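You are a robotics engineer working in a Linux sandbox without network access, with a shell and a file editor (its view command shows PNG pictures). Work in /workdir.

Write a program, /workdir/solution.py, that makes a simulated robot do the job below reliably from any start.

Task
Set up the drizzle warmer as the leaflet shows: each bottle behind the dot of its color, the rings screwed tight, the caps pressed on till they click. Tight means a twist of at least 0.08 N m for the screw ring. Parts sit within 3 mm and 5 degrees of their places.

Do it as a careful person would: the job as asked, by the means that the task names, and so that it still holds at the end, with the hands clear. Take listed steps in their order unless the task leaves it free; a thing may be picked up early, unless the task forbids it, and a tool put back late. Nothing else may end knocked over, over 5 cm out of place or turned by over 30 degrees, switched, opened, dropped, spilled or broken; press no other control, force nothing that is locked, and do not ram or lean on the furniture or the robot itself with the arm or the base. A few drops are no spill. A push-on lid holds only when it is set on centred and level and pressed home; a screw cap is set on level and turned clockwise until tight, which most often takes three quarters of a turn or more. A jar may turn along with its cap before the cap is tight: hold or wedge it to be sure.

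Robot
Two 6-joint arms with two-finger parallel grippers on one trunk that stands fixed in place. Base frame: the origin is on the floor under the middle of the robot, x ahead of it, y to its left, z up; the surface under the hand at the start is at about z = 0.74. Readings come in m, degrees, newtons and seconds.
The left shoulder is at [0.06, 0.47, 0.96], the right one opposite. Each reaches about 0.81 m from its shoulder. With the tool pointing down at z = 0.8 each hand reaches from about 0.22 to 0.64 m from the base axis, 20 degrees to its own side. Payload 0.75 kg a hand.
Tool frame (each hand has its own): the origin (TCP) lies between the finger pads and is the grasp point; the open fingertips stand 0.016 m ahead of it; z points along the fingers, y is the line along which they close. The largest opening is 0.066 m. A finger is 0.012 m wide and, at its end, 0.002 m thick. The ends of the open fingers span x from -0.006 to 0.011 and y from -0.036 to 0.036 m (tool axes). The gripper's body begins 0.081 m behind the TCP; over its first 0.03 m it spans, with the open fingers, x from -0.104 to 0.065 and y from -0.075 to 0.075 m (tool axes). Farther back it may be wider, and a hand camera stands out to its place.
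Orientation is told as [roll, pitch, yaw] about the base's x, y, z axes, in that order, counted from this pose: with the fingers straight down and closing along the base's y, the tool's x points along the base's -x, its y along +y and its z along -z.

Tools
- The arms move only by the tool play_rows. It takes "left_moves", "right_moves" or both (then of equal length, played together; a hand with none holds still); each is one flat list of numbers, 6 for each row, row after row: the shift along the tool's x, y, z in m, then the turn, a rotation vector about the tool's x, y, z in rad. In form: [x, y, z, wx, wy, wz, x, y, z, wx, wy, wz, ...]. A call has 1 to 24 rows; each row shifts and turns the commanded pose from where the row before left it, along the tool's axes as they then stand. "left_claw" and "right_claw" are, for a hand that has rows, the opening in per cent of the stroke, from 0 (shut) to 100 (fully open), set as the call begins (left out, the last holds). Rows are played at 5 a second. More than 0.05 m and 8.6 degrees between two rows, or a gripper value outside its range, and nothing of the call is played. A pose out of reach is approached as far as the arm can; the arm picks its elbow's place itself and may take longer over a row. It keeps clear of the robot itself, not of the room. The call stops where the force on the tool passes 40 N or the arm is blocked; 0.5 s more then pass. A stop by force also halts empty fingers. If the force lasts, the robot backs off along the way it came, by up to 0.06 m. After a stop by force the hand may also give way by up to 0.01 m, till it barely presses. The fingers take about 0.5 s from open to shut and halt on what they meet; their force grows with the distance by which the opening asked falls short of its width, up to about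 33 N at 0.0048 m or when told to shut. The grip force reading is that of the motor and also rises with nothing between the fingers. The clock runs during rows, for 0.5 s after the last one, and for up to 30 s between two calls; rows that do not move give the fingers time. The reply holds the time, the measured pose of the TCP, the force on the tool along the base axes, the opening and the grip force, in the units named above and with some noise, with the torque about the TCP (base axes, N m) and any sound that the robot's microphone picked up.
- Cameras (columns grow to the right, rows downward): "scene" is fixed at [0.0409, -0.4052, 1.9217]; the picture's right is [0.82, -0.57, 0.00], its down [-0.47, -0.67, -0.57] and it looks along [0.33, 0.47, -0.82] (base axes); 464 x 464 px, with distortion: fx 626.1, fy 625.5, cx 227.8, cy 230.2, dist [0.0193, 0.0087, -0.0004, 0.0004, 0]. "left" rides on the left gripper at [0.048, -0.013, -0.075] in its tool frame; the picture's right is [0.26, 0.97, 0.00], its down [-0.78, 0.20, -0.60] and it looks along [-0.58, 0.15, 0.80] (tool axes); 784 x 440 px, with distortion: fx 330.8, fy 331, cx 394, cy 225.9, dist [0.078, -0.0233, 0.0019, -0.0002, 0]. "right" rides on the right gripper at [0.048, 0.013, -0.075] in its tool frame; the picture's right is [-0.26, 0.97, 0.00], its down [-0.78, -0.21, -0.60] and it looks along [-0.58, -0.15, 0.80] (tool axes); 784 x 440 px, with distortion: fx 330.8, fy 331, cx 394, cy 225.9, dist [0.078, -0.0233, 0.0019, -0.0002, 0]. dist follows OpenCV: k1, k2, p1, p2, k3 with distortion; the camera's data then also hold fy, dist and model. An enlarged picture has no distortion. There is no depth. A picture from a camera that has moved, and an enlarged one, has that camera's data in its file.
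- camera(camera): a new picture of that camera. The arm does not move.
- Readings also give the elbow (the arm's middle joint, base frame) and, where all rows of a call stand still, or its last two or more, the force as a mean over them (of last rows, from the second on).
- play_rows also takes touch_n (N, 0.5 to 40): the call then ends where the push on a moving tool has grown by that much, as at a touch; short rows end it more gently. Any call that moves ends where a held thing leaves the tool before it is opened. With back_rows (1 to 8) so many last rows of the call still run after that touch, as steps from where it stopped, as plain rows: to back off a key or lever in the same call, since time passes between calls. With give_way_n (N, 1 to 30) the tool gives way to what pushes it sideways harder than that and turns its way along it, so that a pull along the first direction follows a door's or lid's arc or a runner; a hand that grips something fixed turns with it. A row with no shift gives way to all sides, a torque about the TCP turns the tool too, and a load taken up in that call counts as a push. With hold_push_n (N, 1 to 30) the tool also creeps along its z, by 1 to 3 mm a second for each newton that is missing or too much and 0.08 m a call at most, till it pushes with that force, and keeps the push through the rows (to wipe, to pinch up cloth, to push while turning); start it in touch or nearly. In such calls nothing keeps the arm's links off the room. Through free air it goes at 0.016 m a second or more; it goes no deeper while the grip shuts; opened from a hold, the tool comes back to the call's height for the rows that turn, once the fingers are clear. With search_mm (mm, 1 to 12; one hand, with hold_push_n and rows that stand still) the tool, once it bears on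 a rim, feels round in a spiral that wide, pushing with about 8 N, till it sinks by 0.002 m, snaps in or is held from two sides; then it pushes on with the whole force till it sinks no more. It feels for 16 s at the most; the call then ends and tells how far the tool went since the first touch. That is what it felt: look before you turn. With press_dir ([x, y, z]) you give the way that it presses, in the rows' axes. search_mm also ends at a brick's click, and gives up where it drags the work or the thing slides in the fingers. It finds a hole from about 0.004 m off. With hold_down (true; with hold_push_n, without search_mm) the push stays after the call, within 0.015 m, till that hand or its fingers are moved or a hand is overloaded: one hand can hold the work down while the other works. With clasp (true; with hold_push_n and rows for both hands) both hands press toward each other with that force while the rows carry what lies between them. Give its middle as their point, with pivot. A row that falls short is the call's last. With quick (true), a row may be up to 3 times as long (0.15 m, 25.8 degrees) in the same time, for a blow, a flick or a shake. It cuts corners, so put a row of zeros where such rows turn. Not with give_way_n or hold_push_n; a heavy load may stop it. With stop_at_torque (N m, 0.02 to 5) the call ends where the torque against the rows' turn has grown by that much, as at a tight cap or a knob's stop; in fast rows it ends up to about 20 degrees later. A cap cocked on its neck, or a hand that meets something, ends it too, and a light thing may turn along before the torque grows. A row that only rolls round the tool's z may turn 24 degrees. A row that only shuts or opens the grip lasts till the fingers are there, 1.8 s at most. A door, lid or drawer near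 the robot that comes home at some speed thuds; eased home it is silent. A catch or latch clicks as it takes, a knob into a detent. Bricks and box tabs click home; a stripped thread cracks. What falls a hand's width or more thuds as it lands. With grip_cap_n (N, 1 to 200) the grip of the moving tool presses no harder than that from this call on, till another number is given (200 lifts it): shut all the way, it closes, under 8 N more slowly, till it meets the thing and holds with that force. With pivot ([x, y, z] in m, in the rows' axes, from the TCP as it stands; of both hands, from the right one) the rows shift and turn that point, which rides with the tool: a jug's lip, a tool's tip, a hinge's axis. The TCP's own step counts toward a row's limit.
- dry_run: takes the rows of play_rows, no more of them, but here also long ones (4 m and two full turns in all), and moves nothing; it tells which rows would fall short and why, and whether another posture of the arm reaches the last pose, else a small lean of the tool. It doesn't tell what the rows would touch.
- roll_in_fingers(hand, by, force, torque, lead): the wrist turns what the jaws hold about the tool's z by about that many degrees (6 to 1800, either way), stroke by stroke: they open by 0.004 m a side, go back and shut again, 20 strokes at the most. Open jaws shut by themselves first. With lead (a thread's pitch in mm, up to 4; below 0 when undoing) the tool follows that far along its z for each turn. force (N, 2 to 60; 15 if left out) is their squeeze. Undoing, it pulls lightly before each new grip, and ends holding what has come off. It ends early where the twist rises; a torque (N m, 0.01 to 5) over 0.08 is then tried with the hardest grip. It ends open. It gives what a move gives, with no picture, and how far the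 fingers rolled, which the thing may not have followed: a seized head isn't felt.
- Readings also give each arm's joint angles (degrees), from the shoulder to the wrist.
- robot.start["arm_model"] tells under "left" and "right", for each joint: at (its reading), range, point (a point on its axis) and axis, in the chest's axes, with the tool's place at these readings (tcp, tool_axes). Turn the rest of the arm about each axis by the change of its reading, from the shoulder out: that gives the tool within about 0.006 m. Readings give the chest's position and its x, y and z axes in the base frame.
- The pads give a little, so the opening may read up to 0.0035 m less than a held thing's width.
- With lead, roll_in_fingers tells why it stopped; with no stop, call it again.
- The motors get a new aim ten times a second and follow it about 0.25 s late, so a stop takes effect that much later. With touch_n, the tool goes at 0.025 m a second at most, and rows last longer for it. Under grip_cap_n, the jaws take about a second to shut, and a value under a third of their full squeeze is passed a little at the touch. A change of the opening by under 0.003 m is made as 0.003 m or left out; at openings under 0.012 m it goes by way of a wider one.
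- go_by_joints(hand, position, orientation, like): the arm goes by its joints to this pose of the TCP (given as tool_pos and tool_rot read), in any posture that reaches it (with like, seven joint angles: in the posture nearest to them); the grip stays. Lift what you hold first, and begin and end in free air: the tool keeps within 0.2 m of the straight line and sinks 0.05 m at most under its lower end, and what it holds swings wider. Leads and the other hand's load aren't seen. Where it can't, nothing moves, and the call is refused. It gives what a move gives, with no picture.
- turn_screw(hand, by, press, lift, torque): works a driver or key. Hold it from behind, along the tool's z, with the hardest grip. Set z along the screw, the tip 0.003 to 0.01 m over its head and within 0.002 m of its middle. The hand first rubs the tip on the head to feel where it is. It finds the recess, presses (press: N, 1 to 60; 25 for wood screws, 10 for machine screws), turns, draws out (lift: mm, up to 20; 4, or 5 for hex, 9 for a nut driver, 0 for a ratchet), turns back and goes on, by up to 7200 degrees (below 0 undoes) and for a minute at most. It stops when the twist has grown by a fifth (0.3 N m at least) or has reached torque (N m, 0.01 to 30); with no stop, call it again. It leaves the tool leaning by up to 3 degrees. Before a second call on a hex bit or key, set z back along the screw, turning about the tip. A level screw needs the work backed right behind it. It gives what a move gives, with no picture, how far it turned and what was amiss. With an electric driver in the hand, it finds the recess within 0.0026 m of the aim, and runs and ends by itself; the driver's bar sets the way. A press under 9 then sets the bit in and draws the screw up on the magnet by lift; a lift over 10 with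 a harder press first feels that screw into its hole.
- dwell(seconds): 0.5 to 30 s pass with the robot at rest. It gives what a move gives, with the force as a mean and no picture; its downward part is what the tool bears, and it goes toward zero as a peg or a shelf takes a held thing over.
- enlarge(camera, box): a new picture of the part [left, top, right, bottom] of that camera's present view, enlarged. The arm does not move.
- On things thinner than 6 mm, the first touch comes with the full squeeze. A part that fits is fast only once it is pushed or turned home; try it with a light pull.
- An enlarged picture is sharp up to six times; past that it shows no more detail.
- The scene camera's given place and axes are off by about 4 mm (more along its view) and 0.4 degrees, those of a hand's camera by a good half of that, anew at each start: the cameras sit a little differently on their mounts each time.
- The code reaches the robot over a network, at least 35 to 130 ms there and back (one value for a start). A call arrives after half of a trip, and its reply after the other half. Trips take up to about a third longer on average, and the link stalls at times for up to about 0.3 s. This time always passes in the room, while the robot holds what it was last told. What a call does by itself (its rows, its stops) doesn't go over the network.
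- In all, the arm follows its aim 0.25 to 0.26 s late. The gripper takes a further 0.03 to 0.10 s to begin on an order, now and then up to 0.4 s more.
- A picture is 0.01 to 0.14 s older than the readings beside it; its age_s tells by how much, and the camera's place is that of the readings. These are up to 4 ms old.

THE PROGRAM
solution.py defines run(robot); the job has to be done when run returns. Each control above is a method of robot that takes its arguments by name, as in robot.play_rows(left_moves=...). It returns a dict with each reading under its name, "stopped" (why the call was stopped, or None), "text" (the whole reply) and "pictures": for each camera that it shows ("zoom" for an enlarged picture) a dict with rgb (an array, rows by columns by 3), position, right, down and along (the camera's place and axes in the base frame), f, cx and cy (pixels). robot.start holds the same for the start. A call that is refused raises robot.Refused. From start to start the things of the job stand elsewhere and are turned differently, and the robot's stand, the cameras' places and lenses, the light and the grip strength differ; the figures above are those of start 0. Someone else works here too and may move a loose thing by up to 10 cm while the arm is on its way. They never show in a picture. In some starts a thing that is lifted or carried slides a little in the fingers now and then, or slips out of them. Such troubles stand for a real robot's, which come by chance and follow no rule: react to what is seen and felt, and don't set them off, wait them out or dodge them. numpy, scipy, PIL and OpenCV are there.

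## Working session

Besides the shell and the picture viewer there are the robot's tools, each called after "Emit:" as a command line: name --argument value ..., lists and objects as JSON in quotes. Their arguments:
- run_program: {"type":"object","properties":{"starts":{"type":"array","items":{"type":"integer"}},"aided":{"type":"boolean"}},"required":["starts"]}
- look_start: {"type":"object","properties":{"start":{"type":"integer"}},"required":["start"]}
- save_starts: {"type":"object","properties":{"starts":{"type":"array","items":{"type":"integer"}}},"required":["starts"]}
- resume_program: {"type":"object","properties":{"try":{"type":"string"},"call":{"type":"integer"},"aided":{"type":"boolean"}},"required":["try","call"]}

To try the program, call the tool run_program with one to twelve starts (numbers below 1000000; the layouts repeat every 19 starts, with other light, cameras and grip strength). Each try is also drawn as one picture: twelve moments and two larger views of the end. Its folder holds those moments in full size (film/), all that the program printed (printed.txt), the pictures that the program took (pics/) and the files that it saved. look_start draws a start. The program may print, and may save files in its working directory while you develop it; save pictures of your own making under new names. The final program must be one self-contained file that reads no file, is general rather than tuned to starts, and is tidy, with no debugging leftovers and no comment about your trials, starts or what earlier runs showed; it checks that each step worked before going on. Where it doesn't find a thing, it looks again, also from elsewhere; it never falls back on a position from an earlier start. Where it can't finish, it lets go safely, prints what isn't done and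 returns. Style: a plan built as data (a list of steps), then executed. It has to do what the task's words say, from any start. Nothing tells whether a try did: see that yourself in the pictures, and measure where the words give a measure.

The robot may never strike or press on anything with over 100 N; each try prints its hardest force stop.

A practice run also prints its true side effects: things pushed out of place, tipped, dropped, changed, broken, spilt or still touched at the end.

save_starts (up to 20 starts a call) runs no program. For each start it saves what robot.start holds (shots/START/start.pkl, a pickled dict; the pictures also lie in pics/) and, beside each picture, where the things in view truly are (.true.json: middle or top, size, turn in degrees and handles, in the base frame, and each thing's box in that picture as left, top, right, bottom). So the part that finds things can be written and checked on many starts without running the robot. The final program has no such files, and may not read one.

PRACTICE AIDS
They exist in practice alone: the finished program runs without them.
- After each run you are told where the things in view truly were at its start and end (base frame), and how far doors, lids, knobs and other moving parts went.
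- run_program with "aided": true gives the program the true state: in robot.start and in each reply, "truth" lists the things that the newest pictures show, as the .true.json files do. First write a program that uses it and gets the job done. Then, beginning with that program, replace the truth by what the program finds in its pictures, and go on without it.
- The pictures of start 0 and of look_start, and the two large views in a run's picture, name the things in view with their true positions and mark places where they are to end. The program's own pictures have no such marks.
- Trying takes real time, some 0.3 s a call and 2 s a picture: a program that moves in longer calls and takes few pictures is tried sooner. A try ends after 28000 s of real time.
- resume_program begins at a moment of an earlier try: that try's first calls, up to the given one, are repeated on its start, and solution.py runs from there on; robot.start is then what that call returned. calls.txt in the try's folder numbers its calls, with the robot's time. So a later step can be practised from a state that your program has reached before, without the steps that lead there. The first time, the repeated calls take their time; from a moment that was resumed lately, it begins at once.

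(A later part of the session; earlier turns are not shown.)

```bash
cd /workdir && sed -n 300,549p src/70_job.py; cat src/90_run.py
```

```text
            seat = self.bottle_seat(slot)
            world.travel(arm, arm.load.tool_for(raised(seat, depth + 0.028)))
            tip_in(arm, raised(seat, depth), (18, 18), (7, 7), 1, push, 4, 12)
            if short_of(arm, seat) < depth - 7 * MM:
                arm.lower(arm.load.tool_for(raised(seat, 4 * MM)), arm.load.hold[:3, 3], 14 * MM, 10 * MM)
            arm.lower(arm.load.tool_for(raised(seat, -2 * MM)), arm.load.hold[:3, 3], 6 * MM, 6 * MM)
            if short_of(arm, seat) < 2.5 * MM:
                check_seat(self.finish(arm, seat), self.look_over(slot)[0]["bottle"], least=1)
                return
            arm.lift(0.03)
        raise Setback(f"bottle {slot + 1} does not go into its hole")

    # -- nozzles, rings and caps

    def bring_to_bottle(self, name, slot, level):
        """Takes up a loose part for a bottle; one that sits badly on that bottle comes first."""
        self.one("warmer")
        stack = self.stacks[slot]
        parts = [stack.pop(name)] if name in stack else self.loose(name)
        return bring(self.world, parts, raised(stack["bottle"].pose, level), 0.045, list(stack.values()))

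    def put_nozzle(self, slot):
        arm = self.bring_to_bottle("nozzle", slot, NOZZLE_SEAT)
        for aim in FEELING_ROUND:
            bottle = self.aim_at_top(arm, slot, NECK_TOP)
            seat = raised(bottle, NOZZLE_SEAT)
            set_on(arm, raised(bottle, NECK_TOP), 7 * MM, aim)
            if short_of(arm, seat) < 4.5 * MM:
                arm.slide(-Z * 4 * MM)
            if seated(arm, seat, 4 * MM):
                check_seat(self.finish(arm, seat, slot), self.look_over(slot)[0]["nozzle"])
                return
            arm.lift(0.02)
        raise Setback(f"no nozzle goes onto bottle {slot + 1}")

    def put_ring(self, slot):
        stack, back = self.stacks[slot], BOTTLE_PLAY
        if "ring" not in stack:
            self.lay_ring(slot)
        for _ in range(3):
            self.screw_ring(slot, back)
            fits, yaw = self.look_over(slot)
            if fits["ring"].pose[2, 3] > stack["ring"].pose[2, 3] + 2.2 * MM:
                raise Setback(f"the ring of bottle {slot + 1} has stuck on its way down")
            if abs(yaw) < 3.5 * DEG:
                return
            back = np.clip(back - 0.8 * yaw, 0.4 * BOTTLE_PLAY, 1.6 * BOTTLE_PLAY)
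        print(f"Bottle {slot + 1} may not stand quite square in its hole.")

    def lay_ring(self, slot):
        arm = self.bring_to_bottle("ring", slot, RING_START)
        for aim in FEELING_ROUND:
            bottle = self.aim_at_top(arm, slot, NOZZLE_TOP)
            seat = raised(bottle, RING_START)
            set_on(arm, raised(bottle, NOZZLE_TOP), 28 * MM, aim)
            arm.lower(arm.load.tool_for(raised(seat, -2 * MM)), arm.load.hold[:3, 3], 4 * MM, 3 * MM)
            if short_of(arm, seat) < 9 * MM:
                self.finish(arm, seat, slot)
                return
            arm.lift(0.045)
        raise Setback(f"no ring goes onto bottle {slot + 1}")

    def swing(self, slot):
        """Tool poses round a bottle's ring, in clockwise order, at the least pitch that leaves room to turn."""
        arm, stack = self.world.arms[0], self.stacks[slot]
        centre = apply(stack["bottle"].pose, Z * (RING_START + RING.height / 2))
        terrain = self.world.terrain(list(stack.values()))
        yaws = heading(centre - arm.shoulder) - np.arange(-30, 31) * SWING_STEP
        options = []
        for pitch in np.arange(0, 46, PITCH_STEP) * DEG:
            poses = np.array([hand_pose(centre, yaw, pitch) for yaw in yaws])
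            poses = poses @ frame(-(FINGERTIP - 4 * MM * Z) if pitch else -(FINGERTIP - 5 * MM * Z) * Z)
            runs, _ = ndimage.label(pose_costs(arm, poses, opening_for(2 * RING.radius), terrain, Z * 0.02) < 6 + 3 * pitch)
            if runs.any():
                longest = poses[runs == np.bincount(runs[runs > 0]).argmax()]
                options.append((min(len(longest), 24) - pitch / DEG / 3, longest))
        if not options:
            raise Setback(f"the hand cannot turn round bottle {slot + 1}")
        return max(options, key=lambda option: option[0])[1]

    def reach_ring(self, slot):
        """Brings the open fingers down round a ring; returns the swing that begins there."""
        arm, stack = self.world.arms[0], self.stacks[slot]
        arm.grip(opening_for(2 * RING.radius))
        self.one("warmer")
        poses = self.swing(slot)
        self.world.travel(arm, shifted(poses[0], Z * 0.07))
        before = stack["bottle"].pose
        step = (self.sight_top(slot, arm.look(stack["nozzle"].points, 14 * MM)) - before)[:3, 3]
        first = shifted(poses[0], step - Z * sunk(self.turned[slot]))
        arm.settle(first, shifted(first, Z * 0.02), FINGERTIP, 0.8 * MM)
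        arm.rest()
        return [shifted(pose, step) for pose in poses]

    def turn_through(self, poses, step=ROW_SPIN, **options):
        """Turns the hand round a ring; returns False if the turn was cut short."""
        arm = self.world.arms[0]
        if poses[0][2, 2] < -0.999:
            arm.spin(sum(wrap(yaw_of(a) - yaw_of(b)) for a, b in zip([arm.here, *poses], poses)), step, **options)
        else:
            arm.follow([arm.readings_for(pose) for pose in poses], **options)
        return not arm.reply["stopped"]

    def turn_by(self, slot, angle, **options):
        """Turns the hand slowly about a bottle's axis."""
        arm, axis = self.world.arms[0], self.stacks[slot]["bottle"].middle
        shares = np.linspace(0, 1, int(abs(angle) / SLOW_STEP) + 2)[1:]
        return self.turn_through([swung(arm.here, axis, Z * angle * share) for share in shares], SLOW_STEP, **options)

    def hold_ring(self, slot):
        arm = self.world.arms[0]
        arm.grip(0, RING_GRIP * np.clip(1 + (self.turned[slot] - FULL_TURNING) / (2 * np.pi), 1, 2), rows=6)
        if abs(arm.opening - 2 * RING.radius) > 4 * MM:
            raise Setback(f"the fingers did not close on the ring of bottle {slot + 1}")

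    def release_ring(self):
        self.world.arms[0].grip(opening_for(2 * RING.radius), rows=2)

    def stroke(self, slot, poses, idle, proving):
        """Turns the held ring through some poses; returns False as soon as it resists."""
        arm = self.world.arms[0]
        for first in range(0, len(poses), 14):
            late = self.turned[slot] + first * SWING_STEP > LOOSE_TURNING
            free = self.turn_through(poses[first:first + 14], SLOW_STEP if late or proving else 15 * DEG,
                                     stop_at_torque=SNUG if late and not proving else TIGHT)
            if not free or arm.twist > idle + TIGHT:
                arm.rest()
                return False
        return True

    def screw_ring(self, slot, back):
        """Turns a ring until it resists two strokes running; the bottle, dragged along, is then turned back."""
        arm, stack = self.world.arms[0], self.stacks[slot]
        poses = self.reach_ring(slot)
        self.turn_by(slot, -SWING_STEP)
        idle, resisted, most = arm.twist, False, self.turned[slot] + MOST_TURNING
        while self.turned[slot] < most:
            depths = sunk(self.turned[slot] + np.arange(len(poses)) * SWING_STEP)
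            path = [shifted(pose, -Z * depth) for pose, depth in zip(poses, depths)]
            for tolerance in (0.8 * MM, 1.5 * MM):
                if norm(arm.miss(path[1], FINGERTIP)) > tolerance:
                    arm.slide(0.7 * arm.miss(path[1], FINGERTIP))
            self.hold_ring(slot)
            if not resisted:
                arm.slide(-Z * (depths[-1] - depths[0]), [1])
            free = self.stroke(slot, path[2:10] if resisted else path[2:], idle, resisted)
            reached = int(np.argmin([abs(wrap(yaw_of(pose) - yaw_of(arm.here))) for pose in poses]))
            self.release_ring()
            if resisted and not free:
                self.hold_ring(slot)
                self.turn_by(slot, back)
                self.release_ring()
                arm.lift(0.065)
                stack["ring"].pose = raised(stack["bottle"].pose, RING_SEAT)
                return
            self.turn_through([shifted(pose, -Z * depths[reached]) for pose in poses[max(reached, 2):0:-1]])
            self.turned[slot] += max((reached - 1) * SWING_STEP, 20 * DEG)
            resisted = not free
        raise Setback(f"the ring of bottle {slot + 1} does not come tight")

    def put_cap(self, slot):
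        """Only the click tells that a cap is on; without one it is pushed from above, from one side after another."""
        stack, before = self.stacks[slot], self.clicks
        if "cap" not in stack:
            self.lay_cap(slot)
        for _ in range(3):
            if self.clicks > before:
                break
            fit = self.look_over(slot)[0]["cap"]
            if fit.support < SEEN * stack["cap"].kind.sure:
                check_seat(stack.pop("cap"), fit)
            self.push_cap(slot, fit.pose)
        if self.clicks == before:
            raise Setback(f"the cap of bottle {slot + 1} does not click")

    def lay_cap(self, slot):
        """Sets a cap on a nozzle and presses it down."""
        arm = self.bring_to_bottle("cap", slot, CAP_SEAT)
        for aim in FEELING_ROUND:
            bottle = self.aim_at_top(arm, slot, NOZZLE_TOP)
            seat = raised(bottle, CAP_SEAT)
            set_on(arm, raised(bottle, NOZZLE_TOP), 5 * MM, aim)
            if short_of(arm, raised(bottle, NOZZLE_TOP)) < -2 * MM:
                press_home(arm, arm.load.tool_for(seat))
                self.finish(arm, seat, slot)
                return
            arm.lift(0.02)
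        raise Setback(f"no cap goes onto bottle {slot + 1}")

    def push_cap(self, slot, pose):
        """Pushes on a cap with the lower corner of the shut fingers, provided that it comes down on its middle."""
        world, arm = self.world, self.world.arms[0]
        crown, corner = apply(pose, Z * CAP.height), FINGERTIP + X * 4.5 * MM
        poses = np.array([hand_pose(crown, heading(crown - arm.shoulder) + yaw * DEG, pitch * DEG) @ frame(-corner)
                          for yaw in range(-60, 61, 15) for pitch in np.arange(1, 7) * PITCH_STEP])
        costs = pose_costs(arm, poses, 0, world.terrain(list(self.stacks[slot].values())), Z * 0.035)
        if not np.isfinite(costs.min()):
            raise Setback(f"the fingers cannot reach the cap of bottle {slot + 1}")
        goal = poses[costs.argmin()]
        top = shifted(goal, Z * 15 * MM)
        arm.shunned.append(goal)
        arm.grip(0, rows=3)
        world.travel(arm, shifted(goal, Z * 30 * MM))
        arm.settle(shifted(goal, Z * 5 * MM), top, corner, MM)
        arm.drop(goal, top)
        if norm(arm.miss(goal, corner)[:2]) < 2.5 * MM:
            press_home(arm, goal)
        arm.rest()
        arm.lift(30 * MM)

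    # -- thermometer

    def aim_at_hole(self, arm):
        """Looks at the held thermometer and at its hole; returns the pose of the hole's mouth."""
        warmer = self.sight_from_beside(arm, "warmer", self.one("warmer").pose @ PROBE_MOUTH, Z * 0.02)
        view = arm.look((warmer @ PROBE_MOUTH)[:3, 3], 20 * MM)
        fit = Fit(MOUTH, warmer, [view], freedoms((1, 1, 0.2)), self.solids())
        mouth = (fit.pose if fit.support > 0.6 else warmer) @ PROBE_MOUTH
        self.world.travel(arm, arm.load.tool_for(raised(mouth, 0.02)))
        return mouth

    def put_thermometer(self):
        """Where the hand has no room to take it all the way down, the stem slides the last bit by itself."""
        world, depth, probes = self.world, WARMER_TOP - PROBE_SEAT, self.world.all("thermometer")
        if self.in_place(probes[0], raised(PROBE_MOUTH, -depth)):
            return
        for early in np.array([0, 8, 16]) * MM:
            goal = raised(self.one("warmer").pose @ PROBE_MOUTH, early - depth)
            if Choices(world.arms, probes[0].kind, goal, world.terrain(probes), 0.045 - early).cost.min() < 8:
                break
        arm = bring(world, probes, goal, 0.045 - early)
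        for aims in PECKS:
            mouth = self.aim_at_hole(arm)
            seat = raised(mouth, -depth)
            for aim in aims:
                set_on(arm, mouth, 6 * MM, aim)
                if short_of(arm, mouth) < -2.2 * MM:
                    arm.lower(arm.load.tool_for(raised(seat, early or -3 * MM)), arm.load.hold[:3, 3], 6 * MM, 6 * MM)
                    break
                arm.lift(0.012)
                check_hold(arm)
            if seated(arm, seat, early + 2.5 * MM):
                probe = self.finish(arm, seat)
                views = world.examine(probe.middle + Z * 0.02, 0.04)
                check_seat(probe, Fit(PROBE, seat, views, freedoms((1, 1, 3), (2, 2, 0)), self.solids([probe])))
                return
            arm.lift(0.02 - short_of(arm, mouth))
        raise Setback("the thermometer does not go into its hole")


# ---------------------------------------------------------------------------------------------
# The plan, in the leaflet's order
# ---------------------------------------------------------------------------------------------

Step = collections.namedtuple("Step", "title action arguments", defaults=[()])
SLOTS = range(len(SLOT_X))
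PLAN = [
    Step("look over the table", Job.survey),
    Step("parts behind the warmer to the front", Job.clear_parts, ("cover",)),
    Step("liner into the well", Job.put_liner),
    Step("cover onto the liner", Job.put_cover),
    Step("parts behind the bottles to the front", Job.clear_parts, ("bottle", "ring", "cap")),
    *[Step(f"bottle behind dot {slot + 1}", Job.put_bottle, (slot,)) for slot in SLOTS],
    *[Step(f"nozzle onto bottle {slot + 1}", Job.put_nozzle, (slot,)) for slot in SLOTS],
    *[Step(f"ring screwed tight on bottle {slot + 1}", Job.put_ring, (slot,)) for slot in SLOTS],
    *[Step(f"cap pressed onto bottle {slot + 1}", Job.put_cap, (slot,)) for slot in SLOTS],
    Step("thermometer into its hole", Job.put_thermometer),
]
ATTEMPTS = 6


def attempt(job, step):
    """Tries a step once; after any mishap the hands are freed for whatever comes next."""
    try:
        step.action(job, *step.arguments)
        return True
    except Exception as mishap:
        print(f"{step.title}: {mishap}")
    for anywhere in (False, False, True, True):
        try:
            free_hands(job.world, anywhere)
            break
        except Exception as mishap:
            print(f"freeing the hands: {mishap}")
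    return False


def work_off(job, plan):
    """Like steps may wait for each other, but the next sort waits for them all. Returns what is undone."""
    undone = list(plan)
    for _, steps in itertools.groupby(plan, key=lambda step: step.action):
        steps = list(steps)
        for step in steps * ATTEMPTS:
            if step in undone and attempt(job, step):
                undone.remove(step)
        if any(step in undone for step in steps):
            break
    return undone


def run(robot):
    job = Job(robot)
    undone = work_off(job, PLAN)
    for arm in job.world.arms:
        job.world.park(arm)
    print("Not done: " + "; ".join(step.title for step in undone) if undone else "The warmer is set up.")
```

```bash
cd /workdir && cat src/65_handling.py
```

```text
# ---------------------------------------------------------------------------------------------
# Taking parts up and setting them down
# ---------------------------------------------------------------------------------------------

MOST_HOPS = 6
SLIDE = 15 * MM  # of a part that the fingers catch again where it is thinner
DROOP = 1.5 * DEG / 0.1  # of a part pinched by a wall, for the distance from the fingers to its middle


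class Load:
    """A part between an arm's fingers; `hold` is its pose in the tool's frame.

    `refuge` tells where it can be set down: the pose to let go of it in, and the one it then takes.
    """

    def __init__(self, thing, hold, grip, opening, refuge):
        self.thing, self.grip, self.refuge = thing, grip, refuge
        self.hold = swung(hold, FINGERTIP, grip.pinch * DROOP * np.cross(hold[:3, 2], hold[:3, 3] - FINGERTIP))
        self.opening = min(opening, grip.width)

    @property
    def points(self):
        surface = self.thing.kind.shape.surface
        return apply(self.hold, surface[::len(surface) // 150 + 1])

    def tool_for(self, pose):
        return pose @ inverse(self.hold)

    def follow(self, arm):
        self.thing.pose = arm.here @ self.hold
        if arm.opening < 0.4 * self.opening - 1.2 * MM or "left the tool" in (arm.reply["stopped"] or ""):
            arm.load, self.thing.lost = None, True
            raise Setback(f"the {self.thing.kind.name} slipped out of the fingers")
        if arm.opening < self.opening - 4 * MM:
            self.thing.pose = shifted(self.thing.pose, -Z * SLIDE)
            self.hold, self.opening = inverse(arm.here) @ self.thing.pose, arm.opening
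            raise Setback(f"the {self.thing.kind.name} slid down between the fingers")


def clearing_height(thing, tool, way=Z):
    """How far the tool has to draw back for its fingertips to be well clear of a thing."""
    return max(((thing.points - apply(tool, FINGERTIP)) @ way).max() + 10 * MM, 18 * MM)


def take(world, move):
    """Goes to a part, looks whether it is still there, and picks it up."""
    arm, thing, hold, kind = move.arm, move.thing, move.hold, move.thing.kind
    out = way_out(kind, thing.pose)
    rise = clearing_height(thing, thing.pose @ hold.tool, out)
    arm.grip(hold.grip.opening)
    world.travel(arm, shifted(thing.pose @ hold.tool, out * (rise + 18 * MM)))
    views = [arm.look(thing.points, 8 * MM)]
    freedom = on_table(thing, 2.5) if thing.at_rest else anyhow(thing, 1.5)
    fit = Fit(kind.shape, thing.pose, views, freedom, solids_round(thing, world.others(thing)))
    if not thing.shown_by(fit):
        thing.lost = True
        raise Setback(f"the {kind.name} is not where it was")
    thing.pose = fit.pose
    if righted(thing, views) is not fit.pose:
        thing.lost = True
        raise Setback(f"the {kind.name} seems to lie the other way round")
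    grasp = thing.pose @ hold.tool
    top = shifted(grasp, out * rise)
    arm.shunned.append(grasp)
    arm.settle(shifted(top, -out * 6 * MM), shifted(top, out * 8 * MM), FINGERTIP, 1.2 * MM)
    arm.settle(grasp, top, FINGERTIP, 1.8 * MM, afresh=False)
    if arm.miss(grasp, FINGERTIP)[2] < -1.5 * MM:
        arm.lower(grasp, FINGERTIP)
    arrived = norm(arm.miss(grasp, FINGERTIP)) < 3.5 * MM
    if arrived:
        arm.grip(0, rows=4)
    if not -4.5 * MM < arm.opening - hold.grip.width < 2 * MM + SLACK * hold.grip.pinch:
        thing.lost = True
        raise Setback(f"the fingers did not {'close on' if arrived else 'get down beside'} the {kind.name}")
    arm.shunned.pop()
    thing.seat, astray = move.target if move.station is None else None, not thing.at_rest
    offset = arm.miss(grasp, FINGERTIP) @ arm.here[:3, :3] * [1, 0, 1]
    taken = grasp @ inverse(move.final.tool)
    arm.load = Load(thing, shifted(inverse(move.final.tool), offset), hold.grip, arm.opening,
                    (taken, taken) if move.station is None else (move.target, move.station))
    arm.lift(60 * MM if astray else 20 * MM)
    if astray:
        with contextlib.suppress(Setback):
            check_hold(arm)


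def check_hold(arm, view=None):
    """Finds out how the part sits between the fingers; it may have slid."""
    load, shape = arm.load, arm.load.thing.kind.shape
    view = view or arm.look(load.thing.points, 6 * MM)
    axes, pivot = arm.here[:3, :3], apply(arm.here, FINGERTIP - 4 * MM * Z)
    spin, fits = min(0.1 / shape.radius, 3), []
    poses = [swung(load.thing.pose, pivot, axes[:, 1] * pitch * DEG) for pitch in ([0, -5, 5, 10] if shape is PROBE else [0])]
    for slide in (1, 4):
        spins = 0.3 * spin, slide * spin, 0.3 * spin
        fits.append(max((Fit(shape, pose, [view], freedoms((slide, 0.3, slide), spins, axes, pose[:3, 3] - pivot))
                         for pose in poses), key=lambda fit: fit.support))
        if fits[0].support > max(load.thing.kind.sure, 0.6):
            break
    fit = fits[-1] if fits[-1].support > fits[0].support + 0.05 else fits[0]
    if fit.support < SEEN * load.thing.kind.sure:
        raise Setback(f"the {load.thing.kind.name} cannot be made out between the fingers")
    load.hold, load.thing.pose = inverse(arm.here) @ fit.pose, fit.pose


def let_go(arm):
    thing, opening = arm.load.thing, arm.load.grip.opening
    arm.rest()
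    arm.load = None
    arm.grip(opening, rows=2)
    arm.lift(clearing_height(thing, arm.here) + 18 * MM)


def set_down(world, arm):
    """Puts the held part on the table."""
    load, (target, station) = arm.load, arm.load.refuge
    world.travel(arm, shifted(load.tool_for(target), Z * 25 * MM))
    try:
        check_hold(arm)
    except Setback:
        target = shifted(target, Z * 2 * MM)
    else:
        target = shifted(target, Z * (TABLE - apply(target, load.thing.kind.shape.surface)[:, 2].min()))
    goal = load.tool_for(target)
    top = shifted(goal, Z * 16 * MM)
    arm.settle(shifted(goal, Z * 4 * MM), top, FINGERTIP, 1.5 * MM)
    arm.drop(shifted(goal, -Z * MM), top)
    let_go(arm)
    load.thing.pose = station


def bring(world, things, seat, rise, bearers=()):
    """Gets one of some like parts into a hand that can put it on a seat; returns that arm."""
    for _ in range(MOST_HOPS):
        world.find_lost()
        move = world.best_move(things, seat, rise, bearers)
        if not np.isfinite(move.cost):
            move.thing.lost = True
            raise Setback(f"no way is open to bring a {move.thing.kind.name} to its place")
        take(world, move)
        if move.station is None:
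            return move.arm
        set_down(world, move.arm)
        things = [move.thing]
    raise Setback(f"the {things[0].kind.name} does not come to lie as it should")


def leave_here(arm):
    """Lowers the held part onto whatever is under it."""
    thing = arm.load.thing
    arm.slide(Z * (TABLE - thing.points[:, 2].min()), touch_n=15)
    let_go(arm)
    thing.lost = True


def free_hands(world, anywhere=False):
    """After a setback: sets down whatever is held and draws both hands back."""
    for arm in world.arms:
        if not arm.load and not arm.parked:
            arm.rest()
            arm.grip(opening_for(arm.opening), rows=2)
            arm.lift(40 * MM)
    for arm in world.arms:
        if arm.load and anywhere:
            leave_here(arm)
        elif arm.load:
            arm.rest()
            arm.lift(50 * MM)
            set_down(world, arm)
```

```bash
cd /workdir && cat src/27_parts.py; cat src/00_head.py
```

```text
# ---------------------------------------------------------------------------------------------
# The kit and the gripper. Every part's origin is the middle of its foot. The warmer's origin lies
# under the middle of its well, its x axis runs along the well and its dots are on the -y side.
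# ---------------------------------------------------------------------------------------------

SLOT_X = (-84, -28, 28, 84)
DOT_Y, DOT_RADIUS = -46, 9.4
PROBE_HOLE = (135, 0)
# Heights of the parts' feet: on the warmer, above the table; on a bottle, above the bottle's foot.
WARMER_TOP, LINER_SEAT, COVER_SEAT, BOTTLE_SEAT, PROBE_SEAT = np.array([50, 16, 53.5, 20, 16]) * MM
NOZZLE_SEAT, RING_START, RING_SEAT, CAP_SEAT = np.array([102, 98.8, 93, 126.7]) * MM

WARMER = Shape(
    Loft([(0, 152, 56, 8), (50, 152, 56, 8)], at=(0, -12), rims={1: LIGHT_IN}),
    Loft([(16, 115.8, 25.8, 1.5), (50, 115.8, 25.8, 1.5)], hollow=True, rims={1: DARK_IN}),
    Loft([(16, 2.6, 2.6, 1.6), (50, 2.6, 2.6, 1.6)], at=PROBE_HOLE, hollow=True, rims={1: DARK_IN}),
    *[Loft([(49.9, DOT_RADIUS), (50, DOT_RADIUS)], at=(x, DOT_Y), rims={1: DARK_IN}) for x in SLOT_X])
LINER = Shape(
    Loft([(0, 114.8, 24.8, 5.5), (45.6, 114.8, 24.8, 5.5)]),
    Loft([(2, 112.5, 22.2, 3.2), (45.6, 112.5, 22.2, 3.2)], hollow=True, rims={1: DARK_IN}))
LINER_HULL = Shape(LINER.lofts[0])
COVER = Shape(
    Loft([(0, 119, 29, 1), (13, 119, 29, 1)], rims={1: PURPLE_IN}),
    Loft([(0, 116, 26, 1), (9, 116, 26, 1)], hollow=True),
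    *[Loft([(9, 18.8, 18.8, 7), (13, 18.8, 18.8, 7)], at=(x, 0), hollow=True, rims={0: ANY, 1: ANY}) for x in SLOT_X])
BOTTLE = Shape(
    Loft([(0, 18, 18, 8.5), (72, 18, 18, 8.5), (78.7, 18, 18, 8.5), (86, 12.2, 12.2, 5.5)],
         rims={0: ANY, 1: ANY, 2: ANY, 3: ANY}, limbs={0: ANY, 1: ANY}),
    Loft([(86, 11.5), (93, 11.5), (94, 12.2), (100.5, 12.2), (102, 11.4)], rims={4: ANY}),
    Loft([(102, 7.9), (107.8, 7.9), (110, 6.5)], rims={2: ANY}, limbs={0: ANY}),
    Loft([(110, 5), (110.05, 5)], rims={1: DARK_IN}))
NOZZLE = Shape(
    Loft([(0, 12), (2, 12)], rims={1: ANY}),
    Loft([(2, 9.5), (13, 9.5), (24, 6.05)], rims={0: ANY, 2: ANY}, limbs={0: ANY, 1: ANY}),
    Loft([(24, 4), (31.3, 4), (33, 2.8)], rims={2: ANY}, limbs={0: ANY}),
    Loft([(30, 1.3), (33, 1.3)], hollow=True, rims={1: DARK_IN}))
RING = Shape(
    Loft([(0, 16.6), (13, 16.6), (14, 15.5)], rims={0: ANY, 1: ANY}, limbs={0: ANY}),
    Loft([(0, 13), (11.3, 13), (11.4, 10.5), (14, 10.5)], hollow=True, rims={3: ANY}))
CAP = Shape(
    Loft([(0, 7), (9.4, 7), (16, 7), (18, 6.3), (19, 5.4)], rims={0: ANY, 1: ANY, 3: ANY, 4: ANY}, limbs={0: ANY, 1: ANY}),
    Loft([(0, 4.3), (9, 4.3)], hollow=True, rims={0: DARK_IN}))
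PROBE = Shape(
    Loft([(66, 4), (68.3, 14.4), (79.3, 14.4), (80.5, 13)], rims={1: ANY, 2: ANY, 3: ANY}, limbs={1: ANY}),
    Loft([(0, 0.5), (3, 2), (66, 2)], limbs={0: ANY, 1: ANY}))
STAND = Shape(
    Loft([(0, 25, 25, 1), (42, 25, 25, 1)], rims={1: ANY}),
    Loft([(10, 2.6), (42, 2.6)], hollow=True, rims={1: DARK_IN}))

FINGERTIP = np.array([4.3, 0, 16.4]) * MM
STROKE, SLACK = 66 * MM, 12 * MM
PITCH_STEP = 7.5
ALL_ROUND = np.arange(0, 360, 7.5)


def opening_for(width):
    return min(width + SLACK, STROKE)


class Grip:
    """Where the fingers take a part (mm, degrees): their tips `height` above its foot and `aside` from
    its middle, where it is `width` wide. The tool may face `facings` in the part's frame, pitch about
    its closing line by up to `pitch`, and lean across that line by `leans`; the fingers open by `slack`.
    A `makeshift` serves only to move the part. What is pinched by a thin wall comes into line with the fingers.
    """

    def __init__(self, height, width, pitch, facings=ALL_ROUND, leans=(0,), aside=0, cost=0.0, makeshift=False, slack=12):
        self.height, self.width, self.aside, self.pinch = height * MM, width * MM, aside * MM, width < 4
        self.opening = min(self.width + slack * MM, STROKE)
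        self.pitches = np.arange(-(pitch // PITCH_STEP), pitch // PITCH_STEP + 1) * PITCH_STEP
        self.facings, self.leans, self.cost, self.makeshift = facings, leans, cost, makeshift


class Hold:
    """A grip at one facing, lean and pitch; `tool` is the tool's pose in the part's frame."""

    def __init__(self, grip, facing, lean, pitch):
        self.grip, self.facing, self.pitch = grip, facing * DEG, pitch * DEG
        axes = turn(X * lean * DEG) @ turn(-Y * self.pitch) @ DOWN
        tips = Y * grip.aside + Z * (grip.height + (2 + 4 * abs(np.sin(self.pitch))) * MM) + axes[:, 2] * 2 * MM
        self.tool = flat(0, 0, 0, self.facing) @ frame(tips - axes @ FINGERTIP, axes)
        self.cost = grip.cost + grip.pinch * (lean / 25) ** 2


class Kind:
    """A sort of part.

    period: the turn about its axis after which it looks the same (0 if round);
    sure: the support from which a sighting needs no closer look;
    rests: the ways it can lie on the table, as (lean of its axis, height of its origin);
    tint: how its colour differs from the table's; marks: points on it (mm) that help to calibrate;
    pitch: the one at which it is best held for putting it in place.
    Holds that differ only by the part's symmetry form a family. Its neighbours differ by a pitch step,
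    and it is `shut` into another one if the part turns as the fingers close.
    """

    def __init__(self, name, shape, count, period, sure, rests, grips=(), tint=None, marks=(), pitch=0):
        self.name, self.shape, self.count, self.period, self.sure = name, shape, count, period * DEG, sure
        self.tint, self.marks, self.pitch = tint, np.array(marks) * MM, pitch * DEG
        self.rests = [frame((-np.sin(lean * DEG) * shape.height / 2, 0, lift * MM), turn(Y * lean * DEG))
                      for lean, lift in rests]
        self.holds, members = [], {}
        for grip in grips:
            for facing, lean, pitch in itertools.product(grip.facings, grip.leans, grip.pitches):
                members.setdefault((grip, facing % period if period else 0, lean, pitch), []).append(len(self.holds))
                self.holds.append(Hold(grip, facing, lean, pitch))
        self.tools = np.array([hold.tool for hold in self.holds])
        self.openings = np.array([hold.grip.opening for hold in self.holds])
        self.families = np.array(list(members.values()))
        order = {family: index for index, family in enumerate(members)}
        self.neighbours = np.array([[order.get((*family[:3], family[3] + step * PITCH_STEP), index) for step in (0, -1, 1)]
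                                    for family, index in order.items()])
        self.shut = np.array([order[grip, facing, 0 if grip.pinch else lean, pitch] for grip, facing, lean, pitch in order])


UPRIGHT, ALONG, ACROSS = (0, 0), (0, 180), (90, 270)
PURPLE, RED = unit(np.array([[1, -6, 5], [9, -5, -4.0]]))
KINDS = {kind.name: kind for kind in (
    Kind("warmer", WARMER, 1, 360, 0.4, [UPRIGHT], marks=[(x, y, 50) for x in (-100, 100) for y in (-46, 26)]),
    Kind("cover", COVER, 1, 180, 0.55, [UPRIGHT], [Grip(3, 58, 45, ALONG), Grip(5, 18.4, 38, ACROSS, cost=2)],
         PURPLE, [(-84, 0, 12), (84, 0, 12)]),
    Kind("liner", LINER, 1, 180, 0.72, [UPRIGHT],
         [Grip(28, 50, 45, ALONG), Grip(37, 50, 45, ALONG, cost=2),
          *[Grip(26, 2.5, 23, ACROSS, aside=aside, cost=5, slack=20) for aside in (-113.6, 113.6)],
          *[Grip(34, 2.5, 30, ALONG, range(-45, 46, 15), aside, 4, True, 24) for aside in (-23.6, 23.6)]]),
    Kind("stand", STAND, 1, 90, 0.6, [UPRIGHT]),
    Kind("bottle", BOTTLE, 4, 90, 0.44, [UPRIGHT, (90, 18)], [Grip(90, 24.4, 143, ALL_ROUND[::2])], marks=[(0, 0, 85)]),
    Kind("ring", RING, 4, 0, 0.55, [UPRIGHT, (90, 16.4), (180, 14)],
         [Grip(4, 32.8, 180), Grip(7, 32.8, 53, cost=2, makeshift=True),
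          *[Grip(6, 9, 45, aside=aside, cost=6, makeshift=True) for aside in (-12, 12)]], PURPLE, [(0, 0, 11)]),
    Kind("cap", CAP, 4, 0, 0.7, [UPRIGHT, (90, 7), (180, 19)],
         [Grip(5, 14, 180), Grip(7.5, 19, 0, leans=(-90, 90), cost=2, makeshift=True)], RED),
    Kind("thermometer", PROBE, 1, 0, 0.6, [(79.3, 1.4)], [Grip(69, 28.8, 128, slack=7)], pitch=20),
    Kind("nozzle", NOZZLE, 4, 0, 0.6, [UPRIGHT, (105, 12.1)],
         [Grip(5, 19, 158), Grip(24, 8, 53, cost=3, makeshift=True)]))}

# One finger in the tool frame (mm), with y counted outward from its tip.
FINGER_PIECES = [np.array([[-0.9, 0, 16.3], [9.4, 0, 16.5], [9.4, 2, 16.5], [-0.9, 2, 16.3],
                           [-24, 6.3, -48], [20.3, 5.4, -38], [20.3, 24.4, -38], [-24, 30, -48]]),
                 np.array([(x, y, z) for x, z in ((15, -37), (26, -45), (28, -51), (25, -57), (20, -71),
                                                  (-31, -71), (-30, -50)) for y in (6, 30)])]
FINGER_PLANES = [ConvexHull(piece * MM).equations for piece in FINGER_PIECES]
FINGER_EDGES = [([9.38, 0, 16.51], [-0.87, -0.16, 16.2], Z),
                ([-0.87, -0.16, 16.2], [-15.22, 3.78, -23.8], -X),
                ([9.19, 2.89, 14.56], [14.97, 14.44, -13.44], X)]


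class Fingertips:
    """The edges that the open fingers show against the room."""
    radius, long = 0.04, False

    @staticmethod
    def edges(eye, spacing):
        return [(*line_samples(*((np.array([start, end]) * MM + Y * STROKE / 2) * [1, side, 1]), out, spacing), DARK_IN)
                for start, end, out in FINGER_EDGES for side in (1, -1)]

    @staticmethod
    def hides(points, eye):
        return np.zeros(len(points), bool)


FINGERTIPS = Fingertips()


"""Sets up the drizzle warmer as its leaflet shows.

The arms first calibrate themselves from their own pictures. The plan (see PLAN) is then
worked off step by step; every step looks, acts and checks its result.
Lengths are in metres and angles in radians unless a name or a docstring says otherwise.
"""
import collections
import contextlib
import copy
import functools
import itertools
import re

import cv2
import numpy as np
from scipy import ndimage, sparse
from scipy.spatial import ConvexHull
from scipy.spatial.transform import Rotation

MM = 0.001
DEG = np.pi / 180
X, Y, Z = np.eye(3)
TABLE = 0.74


class Setback(Exception):
    """An attempt did not work out; the step may be tried again."""
```

```bash
cd /workdir && cat src/60_world.py
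```

```text
# ---------------------------------------------------------------------------------------------
# The work place: what is where, and moving about in it
# ---------------------------------------------------------------------------------------------

# Tool poses (x, y, z; yaw, tilt, lean in degrees) that show the whole table and exercise all joints.
SURVEY = {
    "left": [(0.26, 0.12, 1.08, -90, -20, 20), (0.30, 0.26, 1.00, -30, -20, 0), (0.26, 0.26, 1.04, 0, -10, -10),
             (0.30, 0.44, 1.00, -10, -10, -20), (0.44, 0.34, 1.04, 10, -20, 0), (0.48, 0.08, 1.08, 70, -10, -20),
             (0.48, 0.32, 1.04, 90, -20, -20), (0.50, 0.46, 1.04, 100, -10, 10), (0.32, 0.54, 1.00, 10, -10, 10),
             (0.56, 0.57, 1.08, -90, -20, 0), (0.60, 0.38, 1.05, -120, -20, 0), (0.56, 0.20, 1.08, -150, -20, 20),
             (0.48, 0.18, 1.08, -150, -20, 0), (0.26, 0.57, 1.00, -90, -10, 0)],
    "right": [(0.54, -0.30, 1.06, 110, 10, 0), (0.48, -0.24, 1.04, 140, -10, 10), (0.48, -0.12, 1.04, 160, -20, 0),
              (0.38, -0.22, 1.08, 100, -10, -10), (0.26, -0.20, 1.00, 80, 0, 0), (0.36, -0.08, 1.00, 40, 0, -15),
              (0.26, 0.02, 1.00, 0, -10, 10), (0.44, -0.06, 1.08, -50, -20, 20)]}
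PARKING = np.array([0.22, 0, 0.1])
CLUTTER_HEIGHT = 48
WALL_GAP = 0.03
LEDGES = (WARMER_TOP, COVER_SEAT + COVER.height)


def colour_at(views, point, radius):
    """Median log colour of a level disc, relative to the table's tint."""
    disc = point + lattice(*[(-0.6, -0.2, 0.2, 0.6)] * 2, [0]) * radius / MM
    colours = [np.median(view.colours_at(disc), axis=0) - view.arm.table_tint for view in best_views(views, point, 4)]
    return np.median(colours, axis=0) if colours else np.zeros(3)


class World:
    def __init__(self, robot):
        self.arms = [Arm(robot, side) for side in SURVEY]
        self.things, self.wall = [], np.inf
        self.clutter, self.table = np.zeros(AREA.shape, np.uint16), np.ones(AREA.shape, bool)

    def all(self, name):
        return [thing for thing in self.things if thing.kind.name == name]

    def under(self, thing):
        """The parts of the bottle on which a thing sits, if it does."""
        return [other for other in self.things if other.placed and not other.kind.shape.long
                and norm((other.middle - thing.middle)[:2]) < 15 * MM]

    def terrain(self, without=(), arm=None, more=()):
        """What is in the way; for an arm, that includes the other one unless it is parked."""
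        heights = self.clutter.copy()
        for other in self.arms:
            if arm not in (None, other) and not other.parked:
                points, pads = arm_points(other, other.here[None], other.opening)
                for point, pad, row, column in zip(points[0], pads + 0.025, *AREA.cells(points[0])):
                    cv2.circle(heights, (int(column), int(row)), int(pad / AREA.cell), 1000, -1)
        held = [other.load.thing for other in self.arms if other.load]
        return Terrain(heights, [thing for thing in (*self.things, *more) if thing not in (*without, *held)], self.wall)

    # -- moving about

    def way(self, arm, goal):
        """Tool poses that lead up, across and down to a goal, no higher than need be."""
        terrain, start = self.terrain(arm=arm), arm.here
        for detour, height in itertools.product((0, 0.12, 0.2), np.arange(min(start[2, 3], goal[2, 3]), 1.15, 0.02)):
            up, over = (shifted(pose, Z * max(height - pose[2, 3], 0)) for pose in (start, goal))
            aside = [shifted(pose, -Y * max(pose[1, 3] + detour - self.wall, 0)) for pose in (up, over)]
            stops = [arm.within_reach(pose) for pose in (up, *aside, over)]
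            postures = np.array([arm.readings_for(pose) for pose in stops])
            sweep = np.vstack([np.linspace(a, b, int(abs(b - a).max() / (4 * DEG)) + (4 if norm(b - a) else 1))
                               for a, b in zip(postures, postures[1:])])
            if terrain.passable(arm, np.array([arm.tool_pose(q, arm.errors) for q in sweep])):
                return stops
        raise Setback(f"the {arm.side} arm finds no free way")

    def travel(self, arm, goal):
        for other in self.arms:
            if other is not arm and not other.load:
                self.park(other)
        self.carry_on(arm, goal)

    def stand_offs(self, arm, pose, offset, sight, hiders):
        """Tool poses that hold the part beside a pose, clear of everything; the best views of `sight` come first."""
        tool, terrain, load, options = shifted(arm.load.tool_for(pose), offset), self.terrain(), arm.load, []
        for step in lattice((-20, 20, 55), (-70, -35, 0, 35, 70), [0]) @ turn(Z * yaw_of(tool)).T:
            goals = (arm.within_reach(shifted(tool, step + Z * more)) for more in np.arange(0, 0.2, 0.015))
            goal = next((goal for goal in goals if terrain.passable(arm, goal[None])), None)
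            if goal is not None:
                seen = Outline(*sight.solid, arm.view_from(goal), [*hiders, Thing(load.thing.kind, goal @ load.hold).solid])
                worth = (1 / (np.linalg.norm((seen.points - pose[:3, 3])[:, :2], axis=1) + 5 * MM)).sum()
                options.append((8 * norm((goal - tool)[:3, 3]) - np.log(worth + 1), goal))
        return [goal for _, goal in sorted(options, key=lambda option: option[0])]

    def carry_on(self, arm, goal):
        goal = arm.within_reach(goal)
        up, *across = self.way(arm, goal)
        arm.parked = False
        if up[2, 3] > arm.here[2, 3] + 4 * MM:
            arm.move(up)
        for last, stop in zip([up] + across, across):
            if norm(difference(stop, last)) > 1e-6 and not arm.go(arm.readings_for(stop)):
                raise Setback(f"the {arm.side} arm was stopped on its way: {arm.reply['stopped']}")
        if goal[2, 3] < across[-1][2, 3] - 4 * MM:
            arm.move(goal)

    def park(self, arm):
        if not arm.parked:
            if arm.here[2, 3] < 1.0:
                arm.move(arm.within_reach(shifted(arm.here, Z * (1.0 - arm.here[2, 3]))))
            parking = hand_pose(arm.shoulder + PARKING, 0)
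            if arm.here[1, 3] > self.wall - 0.15:
                arm.go(arm.readings_for(arm.within_reach(shifted(arm.here, Y * (self.wall - 0.15 - arm.here[1, 3])))))
            arm.go(arm.readings_for(parking))
            arm.parked = True

    # -- taking stock

    def photograph(self):
        views = []
        for arm in self.arms[::-1]:
            self.park(arm)
        for arm in self.arms:
            arm.grip(STROKE)
            arm.parked = False
            for x, y, z, yaw, tilt, lean in SURVEY[arm.side]:
                arm.jump(arm.joints(frame((x, y, z), turn(Z * yaw * DEG) @ turn(X * lean * DEG) @ turn(-Y * tilt * DEG) @ DOWN)))
                views.append(arm.look())
            self.park(arm)
        return views

    def take_stock(self, views):
        """Calibrates the arms on the views and finds the kit in them."""
        for arm in self.arms:
            arm.finger_sights = []
            arm.sight_fingers([view for view in views if view.arm is arm][:8])
        for gate, slack in ((8 * DEG, 20), (0.5 * DEG, 2)):
            points, sightings = feature_tracks(views, gate)
            adjust_bundle(self.arms, views, points, sightings, slack=slack)
        for arm in self.arms:
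            arm.table_tint = table_tint([view for view in views if view.arm is arm])
        self.things = []
        self.find_kinds(Search(views, AREA), ("warmer", "cover", "liner", "stand", "bottle", "ring"))
        marked = [thing for thing in self.things if len(thing.kind.marks) and thing.support > thing.kind.sure]
        marks, mark_sightings = landmark_tracks(marked, views)
        everything, heights = np.vstack([points, marks]), [TABLE + m[2] for thing in marked for m in thing.kind.marks]
        misses = adjust_bundle(self.arms, views, everything,
                               np.vstack([sightings, mark_sightings + [0, len(points), 0, 0, 0]]), heights, slack=3)
        for thing in self.things:
            thing.pose[2, 3] = TABLE
            thing.pose = Fit(thing.kind.shape, thing.pose, best_views(views, thing.middle, 6), on_table(thing, 3)).pose
        firm = np.bincount(sightings[:, 1].astype(int), misses[:len(sightings)] > 1.5) == 0
        self.map_clutter(views, everything[:len(points)][firm])
        self.find_kinds(self.search(views, AREA), ("cap", "thermometer", "nozzle"))

    def find_kinds(self, search, names):
        for kind in (KINDS[name] for name in names):
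            self.things += search.find(kind, self.things, kind.count, kind.rests[:2 if kind.name == "cap" else 1])

    def search(self, views, grid):
        """A search that keeps to the table and leaves out the bulky things which are no part of the kit."""
        search, cells = Search(views, grid), AREA.cells(grid.floor)
        search.rule_out(grid.grown((self.clutter[cells] > 0) | ~self.table[cells], 2 * MM))
        return search

    def map_clutter(self, views, points):
        """Finds the table's edges and the bulky things that stand on it; tall ones are taken as slopes."""
        bare, seen = bare_map(views, AREA, self.things)
        clear = AREA.grown(AREA.grown((bare > 0.8) & (seen > 0.1), -15 * MM), 15 * MM)
        rows, columns = (np.nonzero(clear.mean(axis) > 0.12)[0] for axis in (1, 0))
        self.table = np.zeros(AREA.shape, bool)
        self.table[:rows.max(), columns.min():] = True
        self.wall = AREA.floor[rows.max(), 0, 1] + WALL_GAP
        foreign = ndimage.binary_fill_holes((bare < 0.3) & (seen > 0.1) & AREA.grown(self.table, -8 * MM))
        blobs, count = ndimage.label(AREA.grown(AREA.grown(foreign, -19 * MM), 21 * MM))
        self.clutter = (ndimage.binary_fill_holes(blobs) * CLUTTER_HEIGHT).astype(np.uint16)
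        high = points[points[:, 2] > TABLE + 0.025]
        for label in range(1, count + 1):
            own = high[blobs[AREA.cells(high)] == label]
            if len(own) > 15 and np.percentile(own[:, 2], 80) > TABLE + CLUTTER_HEIGHT * MM:
                weights = np.ones(len(own))
                for _ in range(8):
                    plane = np.linalg.lstsq(np.c_[own[:, :2], np.ones(len(own))] * weights[:, None], own[:, 2] * weights)[0]
                    weights = 1 / np.hypot(own[:, :2] @ plane[:2] + plane[2] - own[:, 2], 5 * MM)
                cells = AREA.grown(blobs == label, 6 * MM)
                self.clutter[cells] = np.clip((AREA.floor[cells][:, :2] @ plane[:2] + plane[2] - TABLE) / MM + 12, 12, 290)

    def match_colours(self, views):
        """Gives every bottle the slot behind the dot that is most like the dot on its top."""
        bottles, warmer = self.all("bottle"), self.all("warmer")[0]
        dots = np.array([colour_at(views, apply(warmer.pose, np.array([x, DOT_Y, 50]) * MM), DOT_RADIUS * MM) for x in SLOT_X])
        tops = np.array([colour_at(views, apply(bottle.pose, Z * BOTTLE.height), 4 * MM) for bottle in bottles])
        gaps = np.linalg.norm((tops - tops.mean(0))[:, None] - (dots - dots.mean(0)), axis=2)
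        for bottle, slot in zip(bottles, min(itertools.permutations(range(4)), key=lambda p: gaps[range(4), p].sum())):
            bottle.slot = slot

    # -- looking closer

    def examine(self, point, radius, count=3, arms=None):
        """Views of the surroundings of a point, from directions as different as can be reached."""
        best = None
        for arm in arms or [arm for arm in self.arms if not arm.load]:
            terrain = self.terrain(arm=arm if arms else None)
            turns = np.array([hand_pose(np.zeros(3), yaw * DEG, tilt * DEG)
                              for yaw in range(0, 360, 15) for tilt in (-18, -3, 12, 27)] * 3)
            spans = np.repeat([0.14 + radius, 0.2 + radius, 0.28 + radius], len(turns) // 3)
            cameras = turns @ arm.mount
            rays = cameras[:, :3, 2]
            poses = turns.copy()
            poses[:, :3, 3] = point - rays * spans[:, None] - cameras[:, :3, 3]
            costs = strain(arm, poses) + 12 * spans + 4 * np.maximum(0.7 + rays[:, 2], 0)
            fine = np.isfinite(costs)
            if fine.any():
                sight = point - rays[fine, None] * np.linspace(0.045, 0.2, 20)[:, None]
                costs[fine] += np.where(terrain.room(arm, poses[fine], STROKE) > 13 * MM, 0, np.inf)
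                costs[fine] += 4 * (terrain.gaps(sight).min(1) < 5 * MM)
            chosen, total = [], 0.0
            for _ in range(count):
                apart = np.arccos(np.clip((rays @ rays[chosen].T).max(1, initial=0), -1, 1))
                worth = 6 * np.minimum(apart, 1) - costs
                chosen.append(worth.argmax())
                total += worth.max()
            if np.isfinite(total) and (best is None or total > best[0]):
                best = (total, arm, sorted(poses[chosen], key=lambda pose: arm.joints(pose)[5]))
        if best is None:
            raise Setback("no camera can be brought near enough")
        _, arm, poses = best
        views = []
        for pose in poses:
            self.travel(arm, pose)
            if arm.opening < STROKE - 3 * MM:
                arm.grip(STROKE)
            views.append(arm.look(point, radius))
        return views

    def sightings(self, thing, views, grid, count):
        """Where a thing may be, the likeliest first: on the table or, after a fall, on or against the warmer."""
        kind, others, middle = thing.kind, self.others(thing), grid.floor.mean((0, 1))
        found = self.search(views, grid).find(kind, others, count)
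        if kind.holds and not (found and found[0].support > kind.sure):
            poses = slanted_poses(kind.shape, views, middle, [other.solid for other in others]) if kind.shape.long else []
            strays = []
            for stray in (Thing(kind, pose) for pose in [*poses, thing.seat] if pose is not None):
                fit = Fit(kind.shape, stray.pose, views, anyhow(stray, 1.5), solids_round(stray, others))
                strays.append(Thing(kind, fit.pose, fit.support - 0.05))
            if not kind.shape.long:
                search = Search(views, grid)
                search.rule_out(~grid.under(self.all("warmer")[0], kind.shape.radius))
                strays += search.find(kind, [other for other in others if not other.kind.shape.long], 1,
                                      [shifted(rest, Z * ledge) for rest in kind.rests for ledge in LEDGES])
            found += sorted(strays, key=lambda stray: -stray.support)[:1]
        return sorted((guess for guess in found if guess.support > SEEN * kind.sure), key=lambda guess: -guess.support)

    def inspect(self, thing, point):
        """Looks for a thing close round a point; notes its pose and returns True if it is there."""
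        shape = thing.kind.shape
        radius = max(shape.radius, shape.height / 2) + 18 * MM
        for _ in range(3):
            grid = Grid(point - radius, point + radius, AREA.cell if radius > 0.05 else 0.7 * MM)
            found = self.sightings(thing, self.examine(point, radius, 4), grid, 1)
            if not found or found[0].support < SEEN * thing.kind.sure + 0.05:
                break
            point, last = found[0].middle, point
            if norm(point - last) < 0.5 * radius:
                self.relocate(thing, found[0].pose)
                thing.support = 1.0
                return True
        return False

    def others(self, thing):
        return [other for other in self.things if other is not thing and not other.lost
                and not (other.placed and thing.kind.name == "warmer")]

    def relocate(self, thing, pose):
        """Notes a thing's new pose; what is set up in the warmer goes along with it."""
        if thing.kind.name == "warmer":
            for other in self.things:
                if other.placed:
                    other.pose = pose @ inverse(thing.pose) @ other.pose
        thing.pose, thing.lost = pose, False

    def find_again(self, thing):
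        """Looks for a thing where it was, then round about, then all over the table."""
        last, shape = thing.middle, thing.kind.shape
        thing.lost = True
        ground = Terrain(self.clutter, self.others(thing), self.wall).layers[(*AREA.cells(last), 0)] * MM
        last[2] = min(last[2], TABLE + ground + shape.height / 2)
        if self.inspect(thing, last):
            return
        reach = 0.12 + max(shape.radius, shape.height / 2)
        for wide in (False, True):
            if wide:
                guesses = self.search(self.photograph(), AREA).find(thing.kind, self.others(thing), 3)
            else:
                views = self.examine(np.r_[last[:2], TABLE], 0.13, 5)
                guesses = self.sightings(thing, views, Grid(last - reach, last + reach, AREA.cell), 3)
            if any(guess.support > SEEN * thing.kind.sure and self.inspect(thing, guess.middle) for guess in guesses):
                return
        raise Setback(f"a {thing.kind.name} is nowhere to be seen")

    def find_lost(self):
        for thing in self.things:
            if thing.lost:
                self.find_again(thing)

    def free_spots(self, thing, terrain, count):
        """Places to which a thing at the origin may be shifted with room round it; those within easy reach first."""
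        outline = Grid((-0.15, -0.15), (0.15, 0.15), AREA.cell).under(thing, 18 * MM).astype(np.float32)
        free = (self.table & (terrain.layers[..., 0] == 0)).astype(np.float32)
        room = cv2.filter2D(free, -1, outline, borderType=cv2.BORDER_CONSTANT) > outline.sum() - 0.5
        spots = AREA.floor[room][::7]
        middle = np.c_[np.full(len(spots), 0.34), np.clip(spots[:, 1], -0.02, 0.06)]
        chosen = []
        spots = spots[np.argsort(np.linalg.norm((spots[:, :2] - middle) * [1, 0.6], axis=1))]
        while len(spots) and len(chosen) < count:
            chosen.append(spots[0])
            spots = spots[np.linalg.norm(spots - spots[0], axis=1) > 0.06]
        return chosen

    def stations(self, thing):
        """Choices for every place and way in which a thing may be set down in between."""
        kind, terrain = thing.kind, self.terrain([thing])
        standing = [rest for rest in kind.rests if rest[2, 2] > 0.9]
        lying = [rest for rest in kind.rests if abs(rest[2, 2]) < 0.9 and thing.pose[2, 2] < 0.9]
        yaws = np.arange(0, 2 * np.pi, 15 * DEG)
        rests = [flat(0, 0, 0, yaw) @ rest for some, turns in ((standing, yaws[:12 if kind.shape.long else 1]), (lying, yaws[::2]))
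                 for rest in some for yaw in turns]
        return [Choices(self.arms, kind, shifted(rest, spot), terrain, 0.04) for rest in rests
                for spot in self.free_spots(Thing(kind, rest), terrain, 5 if kind.shape.long else 16)]

    def best_move(self, things, seat, rise, bearers=()):
        """The cheapest first move that brings one of some like things toward a seat."""
        kind = things[0].kind
        finish = Choices(self.arms, kind, seat, self.terrain([*things, *bearers]), rise)
        starts = [Choices(self.arms, kind, thing.pose, self.terrain([thing, *self.under(thing)]), 0.05, 24 * DEG)
                  for thing in things]
        moves = [route(self.arms, thing, start, finish) for thing, start in zip(things, starts)]
        least = 3 * finish.cost.min() + HOP_COST
        if min(move.cost for move in moves) > least:
            easiest = int(np.argmin([start.cost.min() + 3 * lean_of(thing.pose) for thing, start in zip(things, starts)]))
            moves.append(route(self.arms, things[easiest], starts[easiest], finish, self.stations(things[easiest])))
        return min(moves, key=lambda move: move.cost)

    def clearing_move(self, thing, later):
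        """The move that brings a thing to the front, if the things `later` would get in the way of it."""
        now = Choices(self.arms, thing.kind, thing.pose, self.terrain([thing]), 0.05)
        then = Choices(self.arms, thing.kind, thing.pose, self.terrain([thing, *self.all("bottle")], more=later), 0.05)
        if then.cost.min() > now.cost.min() + HOP_COST / 2:
            stations = self.stations(thing)
            return route(self.arms, thing, now, min(stations, key=lambda s: s.cost[0].min()), stations, False)
```

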